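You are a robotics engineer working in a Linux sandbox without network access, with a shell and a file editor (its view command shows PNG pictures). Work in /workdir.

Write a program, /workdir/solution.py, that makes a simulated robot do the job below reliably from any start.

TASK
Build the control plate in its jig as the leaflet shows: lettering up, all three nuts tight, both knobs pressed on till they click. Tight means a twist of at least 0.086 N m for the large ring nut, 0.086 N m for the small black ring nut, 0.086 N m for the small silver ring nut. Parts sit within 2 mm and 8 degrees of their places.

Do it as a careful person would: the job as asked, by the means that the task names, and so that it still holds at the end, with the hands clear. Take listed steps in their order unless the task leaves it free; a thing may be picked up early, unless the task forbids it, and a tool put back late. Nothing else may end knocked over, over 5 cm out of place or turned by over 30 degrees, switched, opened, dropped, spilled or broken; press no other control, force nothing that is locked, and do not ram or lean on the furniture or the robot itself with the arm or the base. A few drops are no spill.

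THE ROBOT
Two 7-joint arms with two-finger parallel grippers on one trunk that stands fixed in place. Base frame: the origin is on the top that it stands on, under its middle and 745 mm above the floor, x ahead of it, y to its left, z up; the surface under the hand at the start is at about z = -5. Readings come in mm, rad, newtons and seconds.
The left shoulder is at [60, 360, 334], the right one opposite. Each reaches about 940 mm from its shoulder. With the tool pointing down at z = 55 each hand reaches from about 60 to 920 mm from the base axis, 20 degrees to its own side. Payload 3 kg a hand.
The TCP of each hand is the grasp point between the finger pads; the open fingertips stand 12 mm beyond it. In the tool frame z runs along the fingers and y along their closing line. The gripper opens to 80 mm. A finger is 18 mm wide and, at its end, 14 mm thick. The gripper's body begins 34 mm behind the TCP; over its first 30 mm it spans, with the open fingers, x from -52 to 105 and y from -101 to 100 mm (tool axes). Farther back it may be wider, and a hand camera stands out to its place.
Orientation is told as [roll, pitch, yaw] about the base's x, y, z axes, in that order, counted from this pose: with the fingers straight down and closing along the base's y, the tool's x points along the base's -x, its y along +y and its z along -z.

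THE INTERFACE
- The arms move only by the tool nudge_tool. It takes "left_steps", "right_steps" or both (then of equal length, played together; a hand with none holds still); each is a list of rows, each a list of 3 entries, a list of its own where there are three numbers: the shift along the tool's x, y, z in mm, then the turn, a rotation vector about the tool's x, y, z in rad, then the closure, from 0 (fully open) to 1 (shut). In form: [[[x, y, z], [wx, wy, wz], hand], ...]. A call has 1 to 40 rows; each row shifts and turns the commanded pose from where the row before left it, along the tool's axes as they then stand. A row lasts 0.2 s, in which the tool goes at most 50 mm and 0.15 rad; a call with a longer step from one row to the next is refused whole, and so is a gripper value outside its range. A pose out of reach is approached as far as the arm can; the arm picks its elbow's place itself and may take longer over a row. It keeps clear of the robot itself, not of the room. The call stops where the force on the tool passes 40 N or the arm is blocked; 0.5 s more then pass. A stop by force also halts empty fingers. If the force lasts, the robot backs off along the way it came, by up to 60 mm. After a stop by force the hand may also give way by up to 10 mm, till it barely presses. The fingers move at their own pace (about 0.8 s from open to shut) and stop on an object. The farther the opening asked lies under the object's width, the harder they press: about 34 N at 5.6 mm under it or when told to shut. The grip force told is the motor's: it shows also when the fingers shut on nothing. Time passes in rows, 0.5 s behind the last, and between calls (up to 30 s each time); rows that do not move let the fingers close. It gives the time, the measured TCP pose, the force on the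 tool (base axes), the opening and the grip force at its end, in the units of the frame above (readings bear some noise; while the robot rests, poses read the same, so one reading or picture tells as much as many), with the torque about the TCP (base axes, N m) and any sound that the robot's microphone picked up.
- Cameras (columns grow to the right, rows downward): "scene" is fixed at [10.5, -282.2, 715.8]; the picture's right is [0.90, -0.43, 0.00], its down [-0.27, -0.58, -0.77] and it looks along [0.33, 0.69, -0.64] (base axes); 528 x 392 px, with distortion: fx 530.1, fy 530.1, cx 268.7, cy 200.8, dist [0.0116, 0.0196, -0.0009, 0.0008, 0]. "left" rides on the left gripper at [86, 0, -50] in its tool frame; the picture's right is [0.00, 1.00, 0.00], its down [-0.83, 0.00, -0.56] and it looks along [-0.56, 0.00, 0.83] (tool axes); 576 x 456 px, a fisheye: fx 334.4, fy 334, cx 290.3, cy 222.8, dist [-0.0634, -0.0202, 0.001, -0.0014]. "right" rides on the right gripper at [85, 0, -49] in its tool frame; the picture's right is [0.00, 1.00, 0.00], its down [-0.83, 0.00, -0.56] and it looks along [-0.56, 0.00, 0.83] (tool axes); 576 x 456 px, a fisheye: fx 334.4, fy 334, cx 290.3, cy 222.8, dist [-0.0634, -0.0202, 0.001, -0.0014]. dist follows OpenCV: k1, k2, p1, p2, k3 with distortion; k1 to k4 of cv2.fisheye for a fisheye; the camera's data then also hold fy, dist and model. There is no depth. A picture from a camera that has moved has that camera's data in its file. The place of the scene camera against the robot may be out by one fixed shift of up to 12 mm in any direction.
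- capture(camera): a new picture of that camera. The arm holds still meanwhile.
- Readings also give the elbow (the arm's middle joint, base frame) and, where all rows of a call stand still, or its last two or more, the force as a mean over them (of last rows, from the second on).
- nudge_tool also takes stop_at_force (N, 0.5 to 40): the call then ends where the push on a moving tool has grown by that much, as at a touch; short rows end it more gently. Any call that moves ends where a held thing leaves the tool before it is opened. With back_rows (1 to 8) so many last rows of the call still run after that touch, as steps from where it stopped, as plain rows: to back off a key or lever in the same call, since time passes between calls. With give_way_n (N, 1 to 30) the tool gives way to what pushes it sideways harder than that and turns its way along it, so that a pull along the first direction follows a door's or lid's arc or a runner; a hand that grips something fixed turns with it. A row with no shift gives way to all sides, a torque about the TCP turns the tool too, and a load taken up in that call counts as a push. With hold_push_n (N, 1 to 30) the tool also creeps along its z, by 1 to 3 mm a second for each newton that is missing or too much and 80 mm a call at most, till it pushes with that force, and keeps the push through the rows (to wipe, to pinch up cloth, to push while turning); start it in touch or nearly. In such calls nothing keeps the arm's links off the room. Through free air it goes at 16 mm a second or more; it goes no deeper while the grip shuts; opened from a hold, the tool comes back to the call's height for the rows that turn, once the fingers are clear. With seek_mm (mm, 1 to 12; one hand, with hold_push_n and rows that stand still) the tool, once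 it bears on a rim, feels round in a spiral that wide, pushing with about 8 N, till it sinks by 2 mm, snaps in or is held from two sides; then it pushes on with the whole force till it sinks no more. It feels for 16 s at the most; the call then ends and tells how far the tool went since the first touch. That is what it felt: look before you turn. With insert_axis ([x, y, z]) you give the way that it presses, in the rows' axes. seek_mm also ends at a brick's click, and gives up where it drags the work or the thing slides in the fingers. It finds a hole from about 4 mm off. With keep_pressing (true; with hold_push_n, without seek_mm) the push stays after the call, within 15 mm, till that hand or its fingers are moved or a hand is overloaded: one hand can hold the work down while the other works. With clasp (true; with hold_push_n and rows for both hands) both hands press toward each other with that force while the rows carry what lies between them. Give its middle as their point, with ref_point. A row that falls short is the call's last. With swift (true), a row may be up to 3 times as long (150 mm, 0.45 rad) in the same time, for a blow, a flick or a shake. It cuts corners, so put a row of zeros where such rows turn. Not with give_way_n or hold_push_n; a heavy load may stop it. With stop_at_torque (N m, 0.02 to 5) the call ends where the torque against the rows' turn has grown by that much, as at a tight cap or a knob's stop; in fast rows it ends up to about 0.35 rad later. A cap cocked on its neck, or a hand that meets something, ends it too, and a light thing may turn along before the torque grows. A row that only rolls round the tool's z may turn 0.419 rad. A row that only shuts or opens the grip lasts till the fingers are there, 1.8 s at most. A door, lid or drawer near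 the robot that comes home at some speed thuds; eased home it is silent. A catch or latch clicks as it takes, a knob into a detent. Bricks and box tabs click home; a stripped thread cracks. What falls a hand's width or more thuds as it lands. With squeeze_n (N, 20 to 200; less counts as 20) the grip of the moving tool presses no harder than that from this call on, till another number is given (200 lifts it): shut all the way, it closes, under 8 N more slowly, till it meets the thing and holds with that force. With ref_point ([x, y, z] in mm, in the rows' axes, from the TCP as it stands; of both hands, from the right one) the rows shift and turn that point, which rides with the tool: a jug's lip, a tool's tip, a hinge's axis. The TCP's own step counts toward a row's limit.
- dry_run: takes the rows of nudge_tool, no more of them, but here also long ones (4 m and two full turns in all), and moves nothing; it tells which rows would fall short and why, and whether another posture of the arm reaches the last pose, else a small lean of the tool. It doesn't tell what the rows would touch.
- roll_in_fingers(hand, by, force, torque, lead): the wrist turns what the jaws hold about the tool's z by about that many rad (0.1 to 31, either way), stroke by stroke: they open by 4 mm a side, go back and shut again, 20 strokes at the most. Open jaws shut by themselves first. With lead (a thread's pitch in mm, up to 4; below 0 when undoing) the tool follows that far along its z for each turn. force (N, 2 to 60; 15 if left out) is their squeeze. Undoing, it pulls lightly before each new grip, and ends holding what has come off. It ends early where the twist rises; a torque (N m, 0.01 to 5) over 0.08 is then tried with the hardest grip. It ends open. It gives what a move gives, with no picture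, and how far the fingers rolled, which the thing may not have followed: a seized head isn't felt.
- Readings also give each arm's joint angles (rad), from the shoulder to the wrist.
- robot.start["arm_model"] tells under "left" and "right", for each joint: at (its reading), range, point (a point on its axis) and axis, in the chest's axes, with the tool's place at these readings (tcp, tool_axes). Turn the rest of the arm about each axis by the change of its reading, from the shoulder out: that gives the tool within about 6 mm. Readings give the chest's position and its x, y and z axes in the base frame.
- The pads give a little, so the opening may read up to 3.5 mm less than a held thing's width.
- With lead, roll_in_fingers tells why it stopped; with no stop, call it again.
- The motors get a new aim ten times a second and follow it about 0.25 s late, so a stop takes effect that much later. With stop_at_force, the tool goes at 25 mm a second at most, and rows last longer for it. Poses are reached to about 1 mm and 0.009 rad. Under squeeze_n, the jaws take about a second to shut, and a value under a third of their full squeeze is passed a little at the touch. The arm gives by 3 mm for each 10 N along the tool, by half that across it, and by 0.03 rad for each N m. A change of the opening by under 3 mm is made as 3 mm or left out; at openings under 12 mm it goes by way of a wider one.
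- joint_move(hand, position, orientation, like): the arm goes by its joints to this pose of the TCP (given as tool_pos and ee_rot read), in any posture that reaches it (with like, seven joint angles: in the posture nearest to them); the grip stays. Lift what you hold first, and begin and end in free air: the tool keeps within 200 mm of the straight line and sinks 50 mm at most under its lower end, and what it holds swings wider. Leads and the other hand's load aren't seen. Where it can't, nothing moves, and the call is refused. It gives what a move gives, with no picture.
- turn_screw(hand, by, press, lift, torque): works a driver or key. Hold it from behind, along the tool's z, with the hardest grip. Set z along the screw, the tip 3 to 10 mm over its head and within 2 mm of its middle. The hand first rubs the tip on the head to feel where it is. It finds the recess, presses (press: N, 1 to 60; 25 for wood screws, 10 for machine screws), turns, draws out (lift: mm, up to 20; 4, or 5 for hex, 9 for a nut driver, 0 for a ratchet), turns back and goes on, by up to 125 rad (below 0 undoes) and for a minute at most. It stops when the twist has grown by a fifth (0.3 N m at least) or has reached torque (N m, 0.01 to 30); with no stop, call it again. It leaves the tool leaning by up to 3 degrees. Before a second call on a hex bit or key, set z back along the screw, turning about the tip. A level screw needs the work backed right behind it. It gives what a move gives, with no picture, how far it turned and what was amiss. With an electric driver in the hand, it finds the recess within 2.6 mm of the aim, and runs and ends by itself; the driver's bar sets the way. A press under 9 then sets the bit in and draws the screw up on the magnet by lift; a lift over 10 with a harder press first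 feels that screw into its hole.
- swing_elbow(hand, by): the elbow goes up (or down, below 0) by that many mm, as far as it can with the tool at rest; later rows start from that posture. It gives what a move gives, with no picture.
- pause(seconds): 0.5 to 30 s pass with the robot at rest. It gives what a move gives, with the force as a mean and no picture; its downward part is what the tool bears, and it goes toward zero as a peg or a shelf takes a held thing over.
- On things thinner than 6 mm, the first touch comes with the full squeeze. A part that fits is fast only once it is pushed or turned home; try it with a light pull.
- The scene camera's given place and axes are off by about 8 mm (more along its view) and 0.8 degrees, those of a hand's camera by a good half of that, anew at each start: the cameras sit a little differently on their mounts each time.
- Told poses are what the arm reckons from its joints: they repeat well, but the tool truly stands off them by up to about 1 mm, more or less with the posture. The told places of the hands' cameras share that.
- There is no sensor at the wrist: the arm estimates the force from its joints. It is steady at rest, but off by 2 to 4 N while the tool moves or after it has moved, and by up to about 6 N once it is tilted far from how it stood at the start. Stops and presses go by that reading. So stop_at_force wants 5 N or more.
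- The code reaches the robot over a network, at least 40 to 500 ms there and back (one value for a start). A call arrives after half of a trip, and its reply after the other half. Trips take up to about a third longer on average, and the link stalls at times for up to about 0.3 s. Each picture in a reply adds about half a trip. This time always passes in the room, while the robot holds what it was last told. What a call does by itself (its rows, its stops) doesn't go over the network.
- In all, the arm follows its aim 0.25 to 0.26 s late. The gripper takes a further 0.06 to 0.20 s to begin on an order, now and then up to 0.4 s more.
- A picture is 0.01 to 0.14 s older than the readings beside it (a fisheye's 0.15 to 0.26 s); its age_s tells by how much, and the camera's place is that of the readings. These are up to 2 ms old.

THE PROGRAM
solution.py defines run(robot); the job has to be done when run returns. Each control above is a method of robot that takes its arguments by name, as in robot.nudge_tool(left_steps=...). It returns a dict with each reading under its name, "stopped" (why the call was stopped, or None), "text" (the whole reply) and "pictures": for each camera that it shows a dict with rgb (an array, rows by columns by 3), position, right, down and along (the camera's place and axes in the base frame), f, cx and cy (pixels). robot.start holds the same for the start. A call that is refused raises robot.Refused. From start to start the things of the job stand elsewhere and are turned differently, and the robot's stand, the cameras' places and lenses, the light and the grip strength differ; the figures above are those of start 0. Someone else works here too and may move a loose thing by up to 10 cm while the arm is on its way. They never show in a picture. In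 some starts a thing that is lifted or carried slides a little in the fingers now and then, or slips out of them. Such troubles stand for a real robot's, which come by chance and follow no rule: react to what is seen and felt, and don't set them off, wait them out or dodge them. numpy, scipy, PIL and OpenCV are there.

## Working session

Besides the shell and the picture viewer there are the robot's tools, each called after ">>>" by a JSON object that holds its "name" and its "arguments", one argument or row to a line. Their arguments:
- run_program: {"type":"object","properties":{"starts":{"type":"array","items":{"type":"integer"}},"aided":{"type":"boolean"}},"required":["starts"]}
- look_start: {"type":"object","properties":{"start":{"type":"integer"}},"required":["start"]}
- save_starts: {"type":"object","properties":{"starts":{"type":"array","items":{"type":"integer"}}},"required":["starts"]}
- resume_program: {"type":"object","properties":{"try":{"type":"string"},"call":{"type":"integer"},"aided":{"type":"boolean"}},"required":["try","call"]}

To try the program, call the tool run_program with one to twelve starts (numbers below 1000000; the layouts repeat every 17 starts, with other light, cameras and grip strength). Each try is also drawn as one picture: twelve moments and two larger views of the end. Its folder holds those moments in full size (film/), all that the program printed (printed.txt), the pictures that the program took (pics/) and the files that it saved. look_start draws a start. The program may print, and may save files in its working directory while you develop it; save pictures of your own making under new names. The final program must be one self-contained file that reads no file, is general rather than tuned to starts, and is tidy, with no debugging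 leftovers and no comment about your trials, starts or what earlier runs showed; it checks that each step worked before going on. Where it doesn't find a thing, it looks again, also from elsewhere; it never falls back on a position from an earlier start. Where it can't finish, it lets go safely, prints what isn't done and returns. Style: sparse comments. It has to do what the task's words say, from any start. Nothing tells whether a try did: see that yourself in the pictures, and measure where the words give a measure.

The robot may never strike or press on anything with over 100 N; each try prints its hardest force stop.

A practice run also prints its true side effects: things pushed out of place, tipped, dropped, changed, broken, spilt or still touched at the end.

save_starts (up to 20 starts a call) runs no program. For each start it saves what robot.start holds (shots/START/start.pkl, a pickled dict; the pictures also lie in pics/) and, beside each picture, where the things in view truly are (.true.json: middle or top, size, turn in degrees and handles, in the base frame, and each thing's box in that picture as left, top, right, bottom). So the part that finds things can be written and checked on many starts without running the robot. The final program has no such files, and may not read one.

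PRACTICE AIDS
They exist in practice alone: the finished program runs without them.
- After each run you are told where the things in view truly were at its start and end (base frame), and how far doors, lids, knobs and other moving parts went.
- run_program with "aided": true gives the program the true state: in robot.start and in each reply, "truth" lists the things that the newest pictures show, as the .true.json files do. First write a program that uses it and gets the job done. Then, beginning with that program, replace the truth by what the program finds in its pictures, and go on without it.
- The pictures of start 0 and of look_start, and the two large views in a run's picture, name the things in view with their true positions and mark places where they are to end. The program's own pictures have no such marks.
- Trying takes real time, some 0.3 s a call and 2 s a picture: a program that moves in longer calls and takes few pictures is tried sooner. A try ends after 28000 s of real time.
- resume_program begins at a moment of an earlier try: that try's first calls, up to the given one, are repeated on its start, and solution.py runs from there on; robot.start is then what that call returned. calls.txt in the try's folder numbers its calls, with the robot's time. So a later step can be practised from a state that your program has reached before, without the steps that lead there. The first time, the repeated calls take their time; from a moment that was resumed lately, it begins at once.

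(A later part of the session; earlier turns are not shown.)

```bash
cd /workdir && cat src/p3.py src/p4.py
```

```text
# ---------------------------------------------------------------- shapes

# For each colour, a direction in RGB in which it stands out from its surroundings.
CONTRAST = {"blue": (-.7, -.3, 1), "green": (-1, 1.1, -.2), "brass": (.4, .4, -1.3), "brown": (.8, -1.3, .2),
            "black": (-.4, -.4, -.4), "hole": (-.4, -.4, -.4), "silver": (-.4, 0, .8), "cream": (-.8, 1, 0),
            "graphite": (-.6, 0, .6), "paper": (.6, .4, -.2), "mirror": (0, 0, 0), "bore": (0, 0, 0), None: (0, 0, 0)}


def agrees(step, contrast):
    return (step * contrast).sum(-1) >= -0.1 * norm(step, axis=-1) * norm(contrast, axis=-1)


class Solid:
    """A convex outline drawn up along z, tapering if asked."""

    def __init__(self, outline, z0, z1, colour, ends=None, taper=1.0):
        outline = np.array(outline, float)
        n = len(outline)
        low, high = np.c_[outline, np.full(n, z0)], np.c_[outline * taper, np.full(n, z1)]
        self.corners = np.vstack([low, high])
        self.normals = np.vstack([unit(np.cross(np.roll(low, -1, 0) - low, high - low)), [0, 0, -1], [0, 0, 1]])
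        self.offsets = np.r_[(self.normals[:n] * low).sum(1), -z0, z1]
        self.colours = [list(CONTRAST).index(c) for c in [colour] * n + [ends or colour] * 2]
        self.edges = [(high[i], high[(i + 1) % n]) for i in range(n)]
        if z1 - z0 > 0.1:
            self.edges += [(low[i], low[(i + 1) % n]) for i in range(n)] + list(zip(low, high))


def box(x0, x1, y0, y1, *rest, **more):
    return Solid([(x0, y0), (x1, y0), (x1, y1), (x0, y1)], *rest, **more)


def rod(radius, *rest, x=0.0, **more):
    a = np.arange(24) * PI / 12
    return Solid(np.c_[x + radius * np.cos(a), radius * np.sin(a)], *rest, **more)


class Shape:
    def __init__(self, solids, spacing=1.0):
        self.solids = solids
        self.corners = np.vstack([s.corners for s in solids])
        self.low, self.high = self.corners.min(0), self.corners.max(0)
        self.middle = np.array([0, 0, (self.low[2] + self.high[2]) / 2])
        self.radius = norm(self.corners - self.middle, axis=1).max()
        samples = [(a + (b - a) * (k + .5) / n, unit(b - a), i) for i, s in enumerate(solids) for a, b in s.edges
                   for n in [max(1, round(norm(b - a) / spacing))] for k in range(n)]
        self.points, self.tangents, self.owner = map(np.array, zip(*samples))
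        self.hull = self.points[np.unique((self.points / 7).round(), axis=0, return_index=True)[1]]

    def cast(self, eye, rays):
        """Depth, solid and colour that each ray meets first."""
        depth, solid = np.full(len(rays), np.inf), np.full(len(rays), -1)
        colour = solid.copy()
        for i, s in enumerate(self.solids):
            slope = rays @ s.normals.T
            t = (s.offsets - s.normals @ eye) / np.where(slope == 0, 1e-12, slope)
            entries = np.where(slope < 0, t, -np.inf)
            enter = entries.max(1)
            hit = (enter < np.where(slope < 0, np.inf, t).min(1)) & (enter < depth) & (enter > 0)
            depth[hit], solid[hit], colour[hit] = enter[hit], i, np.take(s.colours, entries[hit].argmax(1))
        return depth, solid, colour

    def outline(self, eye, stride=1):
        """Visible points where two colours meet, with tangents, sideways directions and the contrast across."""
        points, tangents, owner = self.points[::stride], self.tangents[::stride], self.owner[::stride]
        to = points - eye
        across = unit(np.cross(to, tangents))
        (d0, s0, c0), (d1, s1, c1) = (self.cast(eye, unit(to + e * across)) for e in (-0.02, 0.02))
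        keep = (c0 != c1) & ((s0 == owner) | (s1 == owner)) & (np.minimum(d0, d1) > norm(to, axis=1) - 2)
        contrast = np.array(list(CONTRAST.values()))
        return points[keep], tangents[keep], across[keep], (contrast[c1] - contrast[c0])[keep]


# ---------------------------------------------------------------- seeing

class View:
    """A fisheye picture from the hand camera; mount is the camera's true pose on the tool."""

    def __init__(self, picture, tool, mount, opening):
        self.rgb = np.asarray(picture["rgb"], np.float32)
        self.focal = np.array([picture["f"], picture["fy"]])
        self.centre = np.array([picture["cx"], picture["cy"]])
        self.bend = np.r_[np.array(picture["dist"])[3::-1], 1]
        self.tool, self.mount, self.opening = tool, mount, opening

    @property
    def camera(self):
        return self.tool @ self.mount

    def pixels(self, v):
        r = np.hypot(v[..., 0], v[..., 1]) + 1e-9
        angle = np.minimum(np.arctan2(r, v[..., 2]), 1.3)
        return v[..., :2] * (angle * np.polyval(self.bend, angle ** 2) / r)[..., None] * self.focal + self.centre

    def project(self, points):
        return self.pixels(self.camera.inv(points))

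    def sample(self, uv, image=None):
        uv = uv.astype(np.float32)
        return cv2.remap(self.rgb if image is None else image, uv[..., 0], uv[..., 1], cv2.INTER_LINEAR,
                         borderMode=cv2.BORDER_REPLICATE)

    def inside(self, uv, border=4):
        size = np.array(self.rgb.shape[1::-1])
        return ((uv > border) & (uv < size - border)).all(-1) & (norm((uv - self.centre) / self.focal, axis=-1) < 0.92)

    def slopes(self, blur):
        """Colour gradients along columns and rows, relative to the brightness."""
        smooth = cv2.GaussianBlur(self.rgb, (0, 0), blur)
        scale = np.float32(np.hypot(blur, 1)) / (1.5 + 0.1 * smooth.mean(2, keepdims=True))
        return [np.gradient(smooth, axis=axis) * scale for axis in (1, 0)]

    def salience(self, colour, scale):
        """How much each pixel stands out from its surroundings; scale is in pixels per mm."""
        around = cv2.medianBlur(self.rgb.astype(np.uint8), 2 * int(min(45 * scale, 100)) + 1).astype(np.float32)
        change = (self.rgb - around) / (around.mean(2, keepdims=True) + 30)
        distinct = colour in ("blue", "green", "brass", "black")
        return (np.maximum(change @ CONTRAST[colour], 0) if distinct else norm(change, axis=2)).astype(np.float32)

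    def match(self, seen, outline, reach):
        """Looks across each outline point for the edge. seen maps the outline into the camera's frame."""
        points, tangents, across, contrast = outline
        uv = self.pixels(seen(points))
        along = unit(self.pixels(seen(points + 0.1 * tangents)) - uv)
        normal = along[:, ::-1] * [1, -1]
        normal *= np.sign(((self.pixels(seen(points + 0.1 * across)) - uv) * normal).sum(1))[:, None]
        steps = np.arange(-reach - 2, reach + 2.01, 0.5)
        line = uv[:, None] + steps[:, None] * normal[:, None]
        profile = sum(self.sample(line + k * along[:, None]) for k in (-1.5, -.5, .5, 1.5)) / 4
        slope = ndimage.gaussian_filter1d(profile, 1.6, axis=1, order=1, mode="nearest") * 2
        strength = norm(slope, axis=2)
        rating = strength * np.where(agrees(slope, contrast[:, None]), 1, 0.3) * np.exp(-(steps / reach) ** 2)
        peaks = (strength >= np.roll(strength, 1, 1)) & (strength > np.roll(strength, -1, 1)) & (abs(steps) <= reach)
        k, rows = np.clip((rating * peaks).argmax(1), 1, len(steps) - 2), np.arange(len(uv))
        a, b, c = (strength[rows, k + i] for i in (-1, 0, 1))
        offset = steps[k] + 0.25 * np.clip((c - a) / np.maximum(2 * b - a - c, 1e-6), -1, 1)
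        clarity = np.clip(b / (1.5 + 0.1 * profile[rows, k].mean(1)), 0, 1) * peaks[rows, k] * self.inside(uv)
        return uv + offset[:, None] * normal, normal, clarity, offset


def solve(links, x, priors, reaches=(6, 4, 2.5, 2)):
    """Fits parameters so that outlines fall on edges. links(x) lists (view, outline function, pose in the camera).

    Returns them with the share of each outline that lies on clear edges.
    """
    for reach in reaches:
        found = []
        for view, outline, seen in links(x):
            edge = outline(view, seen)
            found.append((edge[0], *view.match(seen, edge, reach)) if len(edge[0]) else None)

        def misses(x):
            return [((view.pixels(seen(f[0])) - f[1]) * f[2]).sum(1) if f else np.zeros(0)
                    for (view, _, seen), f in zip(links(x), found)]

        def residuals(x):
            return np.concatenate(misses(x) + [priors(x)])

        clarity = np.concatenate([f[3] if f else [] for f in found])
        for width in (reach, reach / 2, reach / 4):
            r = residuals(x)
            weight = np.r_[clarity / np.sqrt(1 + (r[:len(clarity)] / width) ** 2), np.ones(len(r) - len(clarity))]
            J = np.array([residuals(x + d) - r for d in 1e-5 * np.eye(len(x))]).T * 1e5
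            x = x - np.linalg.lstsq(J * weight[:, None], r * weight, rcond=None)[0]
    return x, [float(np.mean(f[3] * np.exp(-(m / 1.2) ** 2))) if f else 0.0 for m, f in zip(misses(x), found)]


# ---------------------------------------------------------------- the parts

PITCH, JIG_TOP, POCKET_FLOOR, BOARD_DROP, POST = 52.0, 19.0, 10.0, 14.0, 7.0
LEAFLET_LEAN = rot([-0.47, 0, 0])


def rounded(x, y, radius, steps):
    return [((x - radius) * np.sign(np.cos(a + PI / 4)) + radius * np.cos(a + b),
             (y - radius) * np.sign(np.sin(a + PI / 4)) + radius * np.sin(a + b))
            for a in np.arange(4) * PI / 2 for b in np.linspace(0, PI / 2, steps)]


def jig_shape():
    pocket = (JIG_TOP, JIG_TOP + 0.01, "hole")
    return Shape([Solid(rounded(89.73, 34.7, 5, 4), JIG_TOP - 0.01, JIG_TOP, "silver"),
                  box(-PITCH - 8.92, -PITCH + 8.92, -6.94, 6.94, *pocket),
                  *[box(x - 9.32, x + 9.32, -8.92, 8.92, *pocket) for x in (0, PITCH)],
                  *[box(x - 4.83, x + 4.83, -13, 0, *pocket) for x in (0, PITCH)]], 2.0)


def pot_shape(colour):
    return Shape([box(-6.9, 6.9, -7.1, 8, 0, 13, colour), box(-5.9, 5.9, -8.5, -7.1, .5, 12, "brown"),
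                  box(-9, 9, -4.95, 4.95, 12.5, 13.8, "silver"), rod(8.5, 13, 20.85, colour),
                  rod(8.6, 20.85, 21.95, "silver"), rod(8.6, 21.95, 23.3, "brown"),
                  box(-7.9, 7.9, -12.9, 0, 21.95, 23.3, "brown"), rod(8.7, 23.3, 24.6, colour),
                  box(-8.8, 8.8, -2.5, 2.5, 19.4, 24.3, "silver"), rod(3.92, 24.6, 33.1, "brass"),
                  rod(2.98, 33.1, 43.25, "brass"), rod(2.98, 43.25, 44.15, "brass", taper=0.7)])


def switch_shape():
    return Shape([box(-8.35, 8.35, -6.5, 6.5, 0, 5, "brown"), box(-7, 7, -6.2, 6.2, 5, 15, "brown"),
                  *[box(x - .6, x + .6, -5.1, 5.1, 5, 23.4, "mirror") for x in (-7.55, 7.55)],
                  box(-8, 8, -6.5, 6.5, 23.3, 24.7, "silver"), rod(5.65, 24.7, 33.2, "silver"),
                  rod(1.5, 33.2, 39.8, "mirror"), rod(2.45, 39.8, 48.2, "cream", taper=1.66),
                  rod(4.07, 48.2, 51.1, "cream", taper=0.85), rod(3.46, 51.1, 52.8, "cream", taper=0.4)])


def plate_shape():
    return Shape([Solid(rounded(78, 17.88, 9.2, 2), 0, 2, "brass"),
                  *[rod(r, 2, 2.01, "hole", x=x) for r, x in ((6.2, -PITCH), (4.33, 0), (4.33, PITCH))]], 2.0)


def nut_shape(radius, colour):
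    sides, ends = ("mirror", "silver") if colour == "silver" else ("black", "graphite")
    return Shape([rod(radius, 0, 5.9, sides, ends=ends), rod(radius - 2.9, 5.9, 5.91, "bore")])


def knob_shape(colour):
    return Shape([rod(9.75, 0, 14.5, colour), rod(9.5, 14.5, 17.2, colour, taper=0.64),
                  rod(6.1, 17.2, 18, colour, taper=0.33)])


def finger_shape(opening):
    spans = [(9.5, 0, 15, -6.5, 12.3), (11.5, 7, 31, -35, -6)]
    return Shape([box(-x, x, *sorted([s * (opening / 2 + a), s * (opening / 2 + b)]), z0, z1, "black")
                  for s in (-1, 1) for x, a, b, z0, z1 in spans] + [box(-22, 22, -110, 110, -60, -33, "black")], 500)


def pad_outline(opening):
    """The edges of the dark finger pads, as the hand camera sees them."""
    edges = [((7.2, 1, 10.96), (7.2, 8.5, 10.96), (0, 0, 1)), ((8.8, 9.27, 9), (8.8, 9.35, -4.5), (0, 1, 0)),
             ((6, 8, -5.7), (-7, 8, -5.7), (0, 1, 0)), ((-8.05, 1.5, -5.7), (-8.05, 7, -5.7), (-1, 0, 0))]
    rows = [(np.add(point, [0, opening / 2, 0]) * side, unit(np.subtract(b, a)) * side, out * side, [0.4] * 3)
            for side in np.array([[1, 1, 1], [1, -1, 1]]) for a, b, out in edges for point in np.linspace(a, b, 8)]
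    return [np.array(column, float) for column in zip(*rows)]


JIG, JIG_BLOCK = jig_shape(), Shape([box(-90, 90, -35, 35, 0, JIG_TOP, "silver")], 500)
LEAFLET = Shape([box(-210, 210, 0, 0.01, 0, 120, "paper")], 6.0)


class Eye:
    """The left hand's camera."""

    def __init__(self, robot, arm):
        self.robot, self.arm = robot, arm
        self.mount = self.told_mount = arm.pose.inv @ self.told_camera(robot.capture(camera="left")["pictures"]["left"])

    @staticmethod
    def told_camera(picture):
        return Pose(picture["position"], rot(rotvec(np.array([picture[k] for k in ("right", "down", "along")]).T)))

    def look(self):
        picture = self.robot.capture(camera="left")["pictures"]["left"]
        return View(picture, self.told_camera(picture) @ self.told_mount.inv, self.mount, self.arm.opening)

    def find_pads(self, views):
        """The camera's shift on its mount, roughly, from where the pads show."""
        span = np.arange(-10, 10.1, 0.5)
        shifts = grid(span, span, span[::3]) @ np.array([[.53, 0, .85], [0, 1, 0], [-.85, 0, .53]])
        score = 0
        for view in views:
            points, tangents, out, _ = pad_outline(view.opening)
            to, light = points - self.told_mount.p, np.log(view.rgb.mean(2) + 8)
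            across = unit(np.cross(to, tangents))
            across *= np.sign((across * out).sum(1))[:, None]
            a, b = (view.sample(view.pixels((to + e * across - shifts[:, None]) @ self.told_mount.R), light)
                    for e in (0.6, -0.6))
            score = score + np.tanh(2 * (a - b)).mean(1)
        self.mount = self.told_mount.moved(shifts[score.argmax()])
        for view in views:
            view.mount = self.mount

    def calibrate(self, views, jigs):
        """Fits the mount to the pads and to the jig, which is level."""
        def links(x):
            mount = self.mount.moved(x[:3], x[3:6])
            return ([(view, lambda v, _: pad_outline(v.opening), mount.inv) for view in views] +
                    [(view, visible(JIG), (view.tool.moved(0, [y[4], y[5], 0]) @ mount).inv @ jig.moved(y[:3], [0, 0, y[3]]))
                     for view, jig, y in zip(views, jigs, x[6:].reshape(-1, 6))])
        spread = np.r_[[5] * 3, [0.02] * 3, [10, 10, 10, 0.1, 0.002, 0.002] * len(jigs)]
        x, scores = solve(links, np.zeros(len(spread)), lambda x: 0.4 * x / spread, (5, 3, 2, 2))
        self.mount = self.mount.moved(x[:3], x[3:6])
        for view in views:
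            view.mount = self.mount
        return scores


def visible(shape, others=()):
    """An outline function that leaves out what the fingers and the other (shape, pose) pairs hide."""
    def outline(view, seen):
        edge = shape.outline(seen.inv.p)
        to = seen(edge[0])
        keep = view.inside(view.pixels(to))
        for other, pose in [(finger_shape(view.opening), view.tool), *others]:
            back = pose.inv @ view.camera
            for side in (-0.8, 0.8):
                rays = unit(to + side * edge[2] @ seen.R.T) @ back.R.T
                keep &= other.cast(back.p, rays)[0] > norm(to, axis=1) + 0.5
        return [column[keep] for column in edge]
    return outline


def fit(view, shape, pose, spread, others=(), reaches=(6, 4, 2.5, 2), axes=np.eye(3)):
    """Refines a pose. spread tells how far it may shift along the axes and turn about its middle."""
    def placed(x):
        turned = pose.moved(axes @ x[:3], axes @ x[3:])
        return turned.moved((pose.R - turned.R) @ shape.middle)

    def links(x):
        return [(view, visible(shape, others), view.camera.inv @ placed(x))]

    x, (score,) = solve(links, np.zeros(6), lambda x: x / np.maximum(spread, 1e-6), reaches)
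    return placed(x), score


def scan(view, shape, poses, shifts, blur):
    """Slides each pose to where its outline lies best on edges. Returns (score, pose) pairs, the best first."""
    slopes, found = view.slopes(blur), []
    for pose in poses:
        edge = shape.outline(pose.inv(view.camera.p), 1 + len(shape.points) // 600)
        points, tangents, across, contrast = (column[::1 + len(column) // 120] for column in edge)
        places = pose(points) + shifts[:, None]
        uv = view.project(places)
        along = unit(view.project(places + 0.1 * tangents @ pose.R.T) - uv).astype(np.float32)
        du, dv = (view.sample(uv, slope) for slope in slopes)
        step = dv * along[..., :1] - du * along[..., 1:]
        sharp = norm(step, axis=2) - norm(du * along[..., :1] + dv * along[..., 1:], axis=2)
        scores = (np.tanh(sharp.clip(0)) * agrees(step, contrast) * view.inside(uv)).mean(1)
        found.append((scores.max(), pose.moved(shifts[scores.argmax()])))
    return sorted(found, key=first, reverse=True)


def shows_colour(view, shape, pose, colour):
    """Whether the faces that should have a colour do."""
    eye = pose.inv(view.camera.p)
    points = grid(*np.linspace(shape.low, shape.high, 9).T)
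    points = points[shape.cast(eye, unit(points - eye))[2] == list(CONTRAST).index(colour)]
    if len(points) < 10:
        return True
    r, g, b = np.median(view.sample(view.project(pose(points))[None])[0], 0) / np.percentile(view.rgb, 65)
    return {"blue": b > 1.2 * max(r, g), "green": g > 1.15 * max(r, b), "brass": b < 0.6 * r,
            "black": g < 0.6}.get(colour, g > 0.45)
```

```bash
cd /workdir && cat src/p5.py src/p6.py
```

```text
# ---------------------------------------------------------------- the kit

# A place to grip a part: its middle, the width there, the hand's yaws, how low the fingers may reach, and a cost.
Hold = namedtuple("Hold", "point width yaws floor cost")
ACROSS_X, ACROSS_Y, ANY_WAY = (PI / 2, -PI / 2), (0, PI), tuple(np.arange(24) * PI / 12)


class Part:
    """seat and home are in the jig's frame. From the height entry the part goes straight down to its seat, or to
    within slack of it where it is then screwed or pressed; proud is how far it still stands above the seat."""

    def __init__(self, name, colour, shape, seat, entry, holds, home=None):
        self.name, self.colour, self.shape, self.entry, self.holds = name, colour, shape, entry, holds
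        self.seat, self.home = Pose(seat), home and Pose(home)
        self.kind = name.split()[-1]
        self.round = self.kind in ("nut", "knob")
        self.period = {"pot": 2 * PI, "plate": 2 * PI, "switch": PI}.get(self.kind, 0.1)
        self.slack = {"nut": 7.0, "knob": 4.0}.get(self.kind, 2.2)
        self.pose = self.last_seen = self.proud = None
        self.barred = []

    def freedom(self, spread):
        return np.multiply(spread, [1] * 5 + [not self.round])

    def rest(self, R):
        """The part turned so, centred on the origin and touching the plane there."""
        return Pose([*-(R @ self.shape.middle)[:2], -(self.shape.corners @ R[2]).min()], R)

    def rests(self):
        """The ways that the part can stand or lie."""
        standing = [rz(yaw) for yaw in np.arange(0, self.period, PI / (36 if self.kind == "plate" else 12))]
        lying = [rz(yaw) @ ry(PI / 2) @ rz(roll) for yaw in ANY_WAY for roll in np.arange(0, self.period, PI / 2)]
        return [self.rest(R) for R in standing + lying * (self.kind != "plate")]

    def turned(self, pose, yaw, roll):
        """A resting pose turned on the spot about the upright and about the part's own axis."""
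        return self.rest(rz(yaw) @ pose.R @ rz(roll)).moved(pose.p - self.rest(pose.R).p)


def kit():
    """The parts in the leaflet's order."""
    def pot(colour, x):
        holds = [Hold((0, 0, 22), 17.6, ACROSS_X, 11, 0), Hold((0, 0, 31), 7.8, ANY_WAY, 25.4, 1.5),
                 Hold((0, -3, 21), 23.5, ACROSS_Y, 11, 3), Hold((0, 0, 40), 6, ANY_WAY, 33.4, 6)]
        return Part(colour + " pot", colour, pot_shape(colour), (x, 0, POCKET_FLOOR), JIG_TOP, holds)

    def nut(name, colour, radius, x, home):
        return Part(name, colour, nut_shape(radius, colour), (x, 0, 36.7), 63 if x < 0 else 55,
                    [Hold((0, 0, 5), 2 * radius, ANY_WAY, 1, 0)], (home, -45, POST))

    def knob(colour, x, home):
        return Part(colour + " knob", colour, knob_shape(colour), (x, 0, 44.3), 55,
                    [Hold((0, 0, 9), 19.5, ANY_WAY, -3, 0)], (home, 40, POST))

    return [Part("toggle switch", "cream", switch_shape(), (-PITCH, 0, POCKET_FLOOR), JIG_TOP,
                 [Hold((0, 0, 22), 13, ACROSS_Y, 11, 0), Hold((0, 0, 22), 16.5, ACROSS_X, 11, 0.5),
                  Hold((0, 0, 31), 11.3, ANY_WAY, 25.5, 1.5)], (-245, -50, 0)),
            pot("blue", 0), pot("green", PITCH),
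            Part("plate", "brass", plate_shape(), (0, 0, 34.7), 63,
                 [Hold((x, 0, z), 35.8, ACROSS_Y, -6, (x / 40) ** 2 + 2 * (z - 1))
                  for x in (0, -10, 10, -44, 44, -54, 54, -63, 63) for z in (1, 3.6)], (-199, 50.5, POST)),
            nut("large nut", "silver", 9.17, -PITCH, 140), nut("black nut", "black", 7.17, 0, 192),
            nut("silver nut", "silver", 7.17, PITCH, 244), knob("black", 0, 170), knob("cream", PITCH, 226)]


# ---------------------------------------------------------------- planning

# tool is the hand's pose in the part's frame, and clear its pose when drawn back from the part.
Grip = namedtuple("Grip", "cost tool clear width")
Transfer = namedtuple("Transfer", "cost grip goal height final")
PAD_POINTS = np.array([(x, 0, z) for z in (6, 7, 8, 8.7) for x in (0, -2.5, 2.5, -5, 5)])
GAP, LIFT, STROKE_STEP = 13.0, 14.0, PI / 12


class Planner:
    """Finds the next transfer of a part: to its seat, or to a place where it can be gripped anew."""

    def __init__(self, room, jig, part):
        self.room, self.jig, self.part, self.known = room, jig, part, {}

    def effort(self, pose):
        key = tuple(np.r_[pose.p, 100 * pose.R.ravel()].round())
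            barred = any(norm(pose.p - bad.p) < 12 and norm(pose.R - bad.R) < 0.2 for bad in self.part.barred)
            self.known[key] = np.inf if barred else self.room.effort(pose)

    def grips(self, pose):
        """The ways to grip the part as it rests, the best first."""
        up, shape, found = pose.R[2], self.part.shape, []
        lying = abs(up[2]) < 0.8
        for hold in self.part.holds:
            tips = grid([-9, 9], np.outer([-0.5, 0.5], hold.width + np.array([0, GAP, GAP + 28])).ravel(), [12])
            body = hand_points(hold.width)[60:]
            yaws = np.arctan2(up[1], up[0]) + np.array([0, PI]) if lying and hold.yaws is ANY_WAY else hold.yaws
            for yaw, lean in product(yaws, np.radians(np.r_[-130:131:5] if lying else np.r_[-50:51:10, 55:71:5])):
                R = downward(yaw, lean)
                if abs(up @ R[:, 1]) > 0.4 or up @ R[:, 2] > -0.3:
                    continue
                at = hold.point + (tips - PAD_POINTS[:, None]) @ R.T
                fits = (at[..., 2].min(1) > hold.floor - 0.01) & (self.room.distance(pose(at), 1.0).min(1) > 0.2)
                pad = PAD_POINTS[fits.argmax()]
                tool = Pose(hold.point - R @ pad, R)
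                if fits.any() and not ((tool(body) > shape.low) & (tool(body) < shape.high)).all(1).any():
                    back = 20 - min(0, tool.inv(shape.corners)[:, 2].min())
                    cost = hold.cost + 6 * np.arccos(min(1, -up @ R[:, 2])) + 0.3 * (pad[2] - 6)
                    found.append(Grip(cost, tool, tool @ Pose([0, 0, -back]), hold.width))
        return sorted(found, key=first)

    def access(self, pose, grip, height):
        """The effort of taking or leaving the part at a pose; infinite where the hand has no room."""
        at, above, away = pose @ grip.tool, pose.raised(height) @ grip.tool, pose @ grip.clear
        if not (self.room.clear(hand_points(grip.width + GAP), [at, away], 0)
                and self.room.clear(hand_points(grip.width), [at, above], 0) and self.effort(at) < np.inf):
            return np.inf
        return (self.effort(at) + self.effort(above) + self.effort(away)) / 3

    def has_ways(self, pose, grip, height):
        loaded = np.vstack([hand_points(grip.width), grip.tool.inv(self.part.shape.hull)])
        return (self.room.way_out(pose @ grip.clear, hand_points(grip.width + GAP))
                and self.room.way_out(pose.raised(height) @ grip.tool, loaded))

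    def stroke(self, tool):
        """How far the hand can turn clockwise from a pose, and the effort of it."""
        efforts = [self.effort(tool @ Pose(R=rz(k * STROKE_STEP))) for k in range(1, 10)]
        steps = next((k for k, effort in enumerate(efforts) if effort == np.inf), len(efforts))
        return steps * STROKE_STEP, (sum(efforts[:steps]) + 30 * (len(efforts) - steps)) / len(efforts)

    def turns(self, tool):
        """The hand's poses while it works on the seated part."""
        stroke = self.stroke(tool)[0] if self.part.kind == "nut" else 0
        return [tool @ Pose(R=rz(a)) for a in np.arange(0, stroke + 0.01, 3 * STROKE_STEP)]

    def transfers(self, pose, goals, height, final):
        for grip in self.grips(pose):
            screwed = final and self.part.kind == "nut"
            taking = np.inf if screwed and grip.tool.R[2, 2] > -0.999 else self.access(pose, grip, LIFT)
            for cost, goal in goals if taking < np.inf else []:
                cost += grip.cost + taking + self.access(self.jig @ goal, grip, height)
                if cost < np.inf:
                    cost += 0.4 * norm(rotvec(self.jig.R @ goal.R @ pose.R.T))
                    cost += 2 * self.stroke(self.jig @ goal @ grip.tool)[1] if screwed else 0
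                    yield Transfer(cost, grip, goal, height, final)

    def best(self, pose, goals, height, final, count, regrips):
        options = sorted(islice(self.transfers(pose, goals, height, final), count), key=first)
        for t in options[:25]:
            if (self.has_ways(pose, t.grip, LIFT) and self.has_ways(self.jig @ t.goal, t.grip, height)
                    and (final or self.plan(self.jig @ t.goal, regrips - 1, 6))):
                return t
        return None

    def spots(self, rest, on_jig):
        """Free places on the board or the jig to set the part down, with their costs."""
        points = grid(np.r_[-200:261:10], np.r_[-70:71:10], [0])
        if on_jig:
            points = np.vstack([grid([-78, -26, 26, 78], [-23, 0, 23], [JIG_TOP]), grid([-PITCH, 0, PITCH], [23], [JIG_TOP])])
        around = rest(self.part.shape.hull)
        radius = norm(around[:, :2], axis=1).max() + 4
        ring = grid(np.linspace(-radius, radius, 7), np.linspace(-radius, radius, 7), [2, 12])
        points = points[self.room.distance(self.jig(points[:, None] + ring)).min(1) > 1]
        if not len(points):
            return []
        cost = (np.abs(norm((self.jig(points) - SHOULDER)[:, :2], axis=1) - 340) / 100
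                - self.room.distance(self.jig(points + [0, 0, 30])) / 10)
        chosen = []
        for i in np.argsort(cost):
            if on_jig or (len(chosen) < 4 and all(norm(points[i] - points[k]) > 35 for k in chosen)):
                chosen.append(i)
        return [(cost[i], Pose(points[i], rz(yaw)) @ rest) for i in chosen for yaw in ANY_WAY[::2]]

    def plan(self, pose, regrips=2, count=400):
        part = self.part
        seats = [(0, part.seat @ Pose(R=rz(yaw))) for yaw in (ANY_WAY if part.round else [0])]
        found = self.best(pose, seats, part.entry + 7 - part.seat.p[2], True, count, 0)
        stages = [(Pose(), False), (Pose(), True), (part.rest(pose.R), False)]
        for rest, on_jig in stages[:regrips + 1 if regrips else 0]:
            found = found or self.best(pose, self.spots(rest, on_jig), 10, False, count // 3, 1 + (rest.tilt > 0.5))
        return found


# ---------------------------------------------------------------- the workplace

LEVEL, RESTING = [5, 5, 5, 0, 0, 0.1], [4, 4, 0.5, 0.002, 0.002, 0.15]


class Bench:
    """What is known of the workplace."""

    def __init__(self):
        self.room, self.parts, self.jig, self.foot = Room(), kit(), None, None

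    def set_jig(self, jig):
        self.jig, self.room.ceiling = jig, jig.p[2] + 56
        boxes = {"table": ([-900, -900, -100], [900, 900, -BOARD_DROP]), "board": ([-280, -100, -30], [280, 100, 0]),
                 "jig": ([-90, -35, 0], [90, 35, JIG_TOP]), "end cleats": ([-99, -16, 0], [99, 16, 10]),
                 "left cleats": ([-86, -44, 0], [-58, 44, 10]), "right cleats": ([58, -44, 0], [86, 44, 10]),
                 "wall": ([-600, -900, -100], [-320, 900, 1500]), "next board": ([305, -100, -30], [900, 100, 30])}
        for name, (low, high) in boxes.items():
            self.room.add(name, jig, low, high)
        self.room.add("next leaflet", jig @ Pose([370, 150, -BOARD_DROP], LEAFLET_LEAN), [0, 0, 0], [450, 100, 300])
        for part in self.parts:
            if part.kind == "plate":
                for x in (-27, 27):
                    self.room.add("rail %d" % x, jig @ part.home, [x - 4, -22, -POST], [x + 4, 22, 0])
            elif part.round:
                r = part.shape.high[0] - 1.5
                self.room.add(part.name + " post", jig @ part.home, [-r, -r, -POST], [r, r, part.shape.middle[2]])

    def set_leaflet(self, foot):
        self.foot = foot
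        self.room.add("leaflet", foot @ Pose(R=LEAFLET_LEAN), [-216, -2, 0], [216, 100, 300])

    def set_part(self, part, pose):
        """Notes where a part rests; None while it is held or lost."""
        if part.pose is not None:
            part.last_seen = part.pose(part.shape.middle)
        part.pose, corners = pose, part.shape.corners
        for piece, points in (("body", corners[corners[:, 2] < 25]), ("stem", corners[corners[:, 2] >= 25])):
            self.room.boxes.pop((part.name, piece), None)
            if pose is not None and len(points):
                self.room.add((part.name, piece), pose, points.min(0) * [1, 1, 0], points.max(0))

    def plan(self, part):
        pose = part.pose
        self.set_part(part, None)
        transfer = Planner(self.room, self.jig, part).plan(pose)
        self.set_part(part, pose)
        return transfer

    def on_ground(self, points):
        """Base points dropped onto the jig, the board or the table."""
        x, y, _ = self.jig.inv(points).T
        z = np.select([(abs(x) < 90) & (abs(y) < 35), (abs(x) < 280) & (abs(y) < 100)], [JIG_TOP, 0], -BOARD_DROP)
        return self.jig(np.stack([x, y, z], -1))

    def others(self, part=None):
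        return [(other.shape, other.pose) for other in self.parts if other is not part and other.pose is not None]

    @staticmethod
    def spot_jig(view):
        poses = [Pose([300, 330, 9], rz(yaw - PI / 2)) for yaw in np.radians(np.r_[-24:25:3])]
        found = scan(view, JIG, poses, grid(np.r_[-120:121:4], np.r_[-220:221:4], [0]), 2.5)
        return max((fit(view, JIG, pose, [9, 9, 9, 0, 0, 0.1], (), (8, 5, 3, 2)) for _, pose in found[:3]),
                   key=second)

    def spot_leaflet(self, view):
        poses = [self.jig @ Pose([0, 170, -BOARD_DROP], rz(yaw) @ LEAFLET_LEAN) for yaw in np.radians(np.r_[-20:21])]
        score, pose = scan(view, LEAFLET, poses, grid(np.r_[-150:151:5], np.r_[-55:70:3], [0]) @ self.jig.R.T, 2)[0]
        return pose @ Pose(R=LEAFLET_LEAN.T), score

    def leads(self, view, part, near, radius, count):
        """Places near a point where something like the part shows, as (strength, place) pairs."""
        xs, ys = np.r_[-310:370:2], np.r_[-260:240:2]
        ground = self.on_ground(self.jig(grid(xs, ys, [0])))
        points = ground + [0, 0, min(part.shape.middle[2], 14)]
        scale, uv = view.focal[0] / norm(near - view.camera.p), view.project(points)
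        blur = scale * (12 if part.kind == "plate" else part.shape.radius ** 0.5)
        heat = view.sample(uv.reshape(len(xs), -1, 2), cv2.GaussianBlur(view.salience(part.colour, scale), (0, 0), blur))
        free = view.inside(uv) & (self.room.distance(ground + [0, 0, 80], 3.0) > 2)
        free &= (self.foot.inv(points)[:, 1] < -3) | (abs(self.foot.inv(points)[:, 0]) > 215)
        for shape, pose in self.others(part) + [(finger_shape(view.opening), view.tool)]:
            eye = pose.inv(view.camera.p)
            rays = unit(pose.inv(points) - eye)
            close = norm(np.cross(rays, shape.middle - eye), axis=1) < shape.radius
            free[close] &= np.isinf(shape.cast(eye, rays[close])[0])
        heat *= heat == ndimage.maximum_filter(heat, 7)
        heat = heat.ravel() * free / (1 + (norm((points - near)[:, :2], axis=1) / radius) ** 2)
        found = []
        for i in np.argsort(-heat)[:(heat > 0.25 * heat.max()).sum()]:
            if len(found) < count and all(norm((ground[i] - place)[:2]) > 0.6 * part.shape.radius for _, place in found):
                found.append((heat[i] / heat.max(), ground[i]))
        return found

    def recognise(self, view, part, place):
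        """The resting pose near a place that suits a picture best, and its score."""
        scale, reach = view.focal[0] / norm(place - view.camera.p), 6 + part.shape.radius / 3
        step = max(1.0, 1.3 / scale, part.shape.radius / 40)
        span = np.arange(-reach, reach, step)
        shifts = self.on_ground(place + grid(span, span, [0])) - place
        found = scan(view, part.shape, [rest.moved(place) for rest in part.rests()], shifts, 0.7 * step * scale)
        return max((fit(view, part.shape, pose, RESTING, (), (4, 2.5, 2)) for _, pose in found[:6]), key=second)

    def refine(self, view, part, pose):
        """The best fit near a resting pose, whichever side of the part shows, and its score."""
        span, fits = np.r_[-6:6.1:0.5], []
        for roll in np.arange(0, part.period, PI if part.kind == "plate" else PI / 2):
            poses = [part.turned(pose, yaw, roll) for yaw in ([0] if part.round else np.r_[-6:7:2] / part.shape.radius)]
            start = scan(view, part.shape, poses, grid(span, span, [0]), 1.5)[0][1]
            fits.append(fit(view, part.shape, start, part.freedom(RESTING), self.others(part), (4, 2.5, 2)))
        return max(fits + [fit(view, part.shape, pose, part.freedom(RESTING), self.others(part))], key=second)

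    def refit_jig(self, view, *held):
        """The jig as it shows from here, which takes out the arm's error in this posture."""
        jig, score = fit(view, JIG, self.jig, LEVEL, self.others() + list(held), (8, 5, 3, 2))
        if score < 0.4:
            raise Trouble("the jig is not where it was")
        return jig

    def over_seat(self, view, part):
        """The best fit on the part's way down to its seat, its score, and how far it has yet to go."""
        seat = self.refit_jig(view, (part.shape, self.jig @ part.seat)) @ part.seat
        others, spread = self.others(part) + [(JIG_BLOCK, self.jig)], part.freedom([.1, .1, 3, .01, .01, .02])
        pose, score = max((fit(view, part.shape, seat.raised(rise), spread, others, (5, 3, 2))
                           for rise in np.arange(0, part.slack + 1, 1.3)), key=second)
        return pose, score, pose.p[2] - seat.p[2]
```

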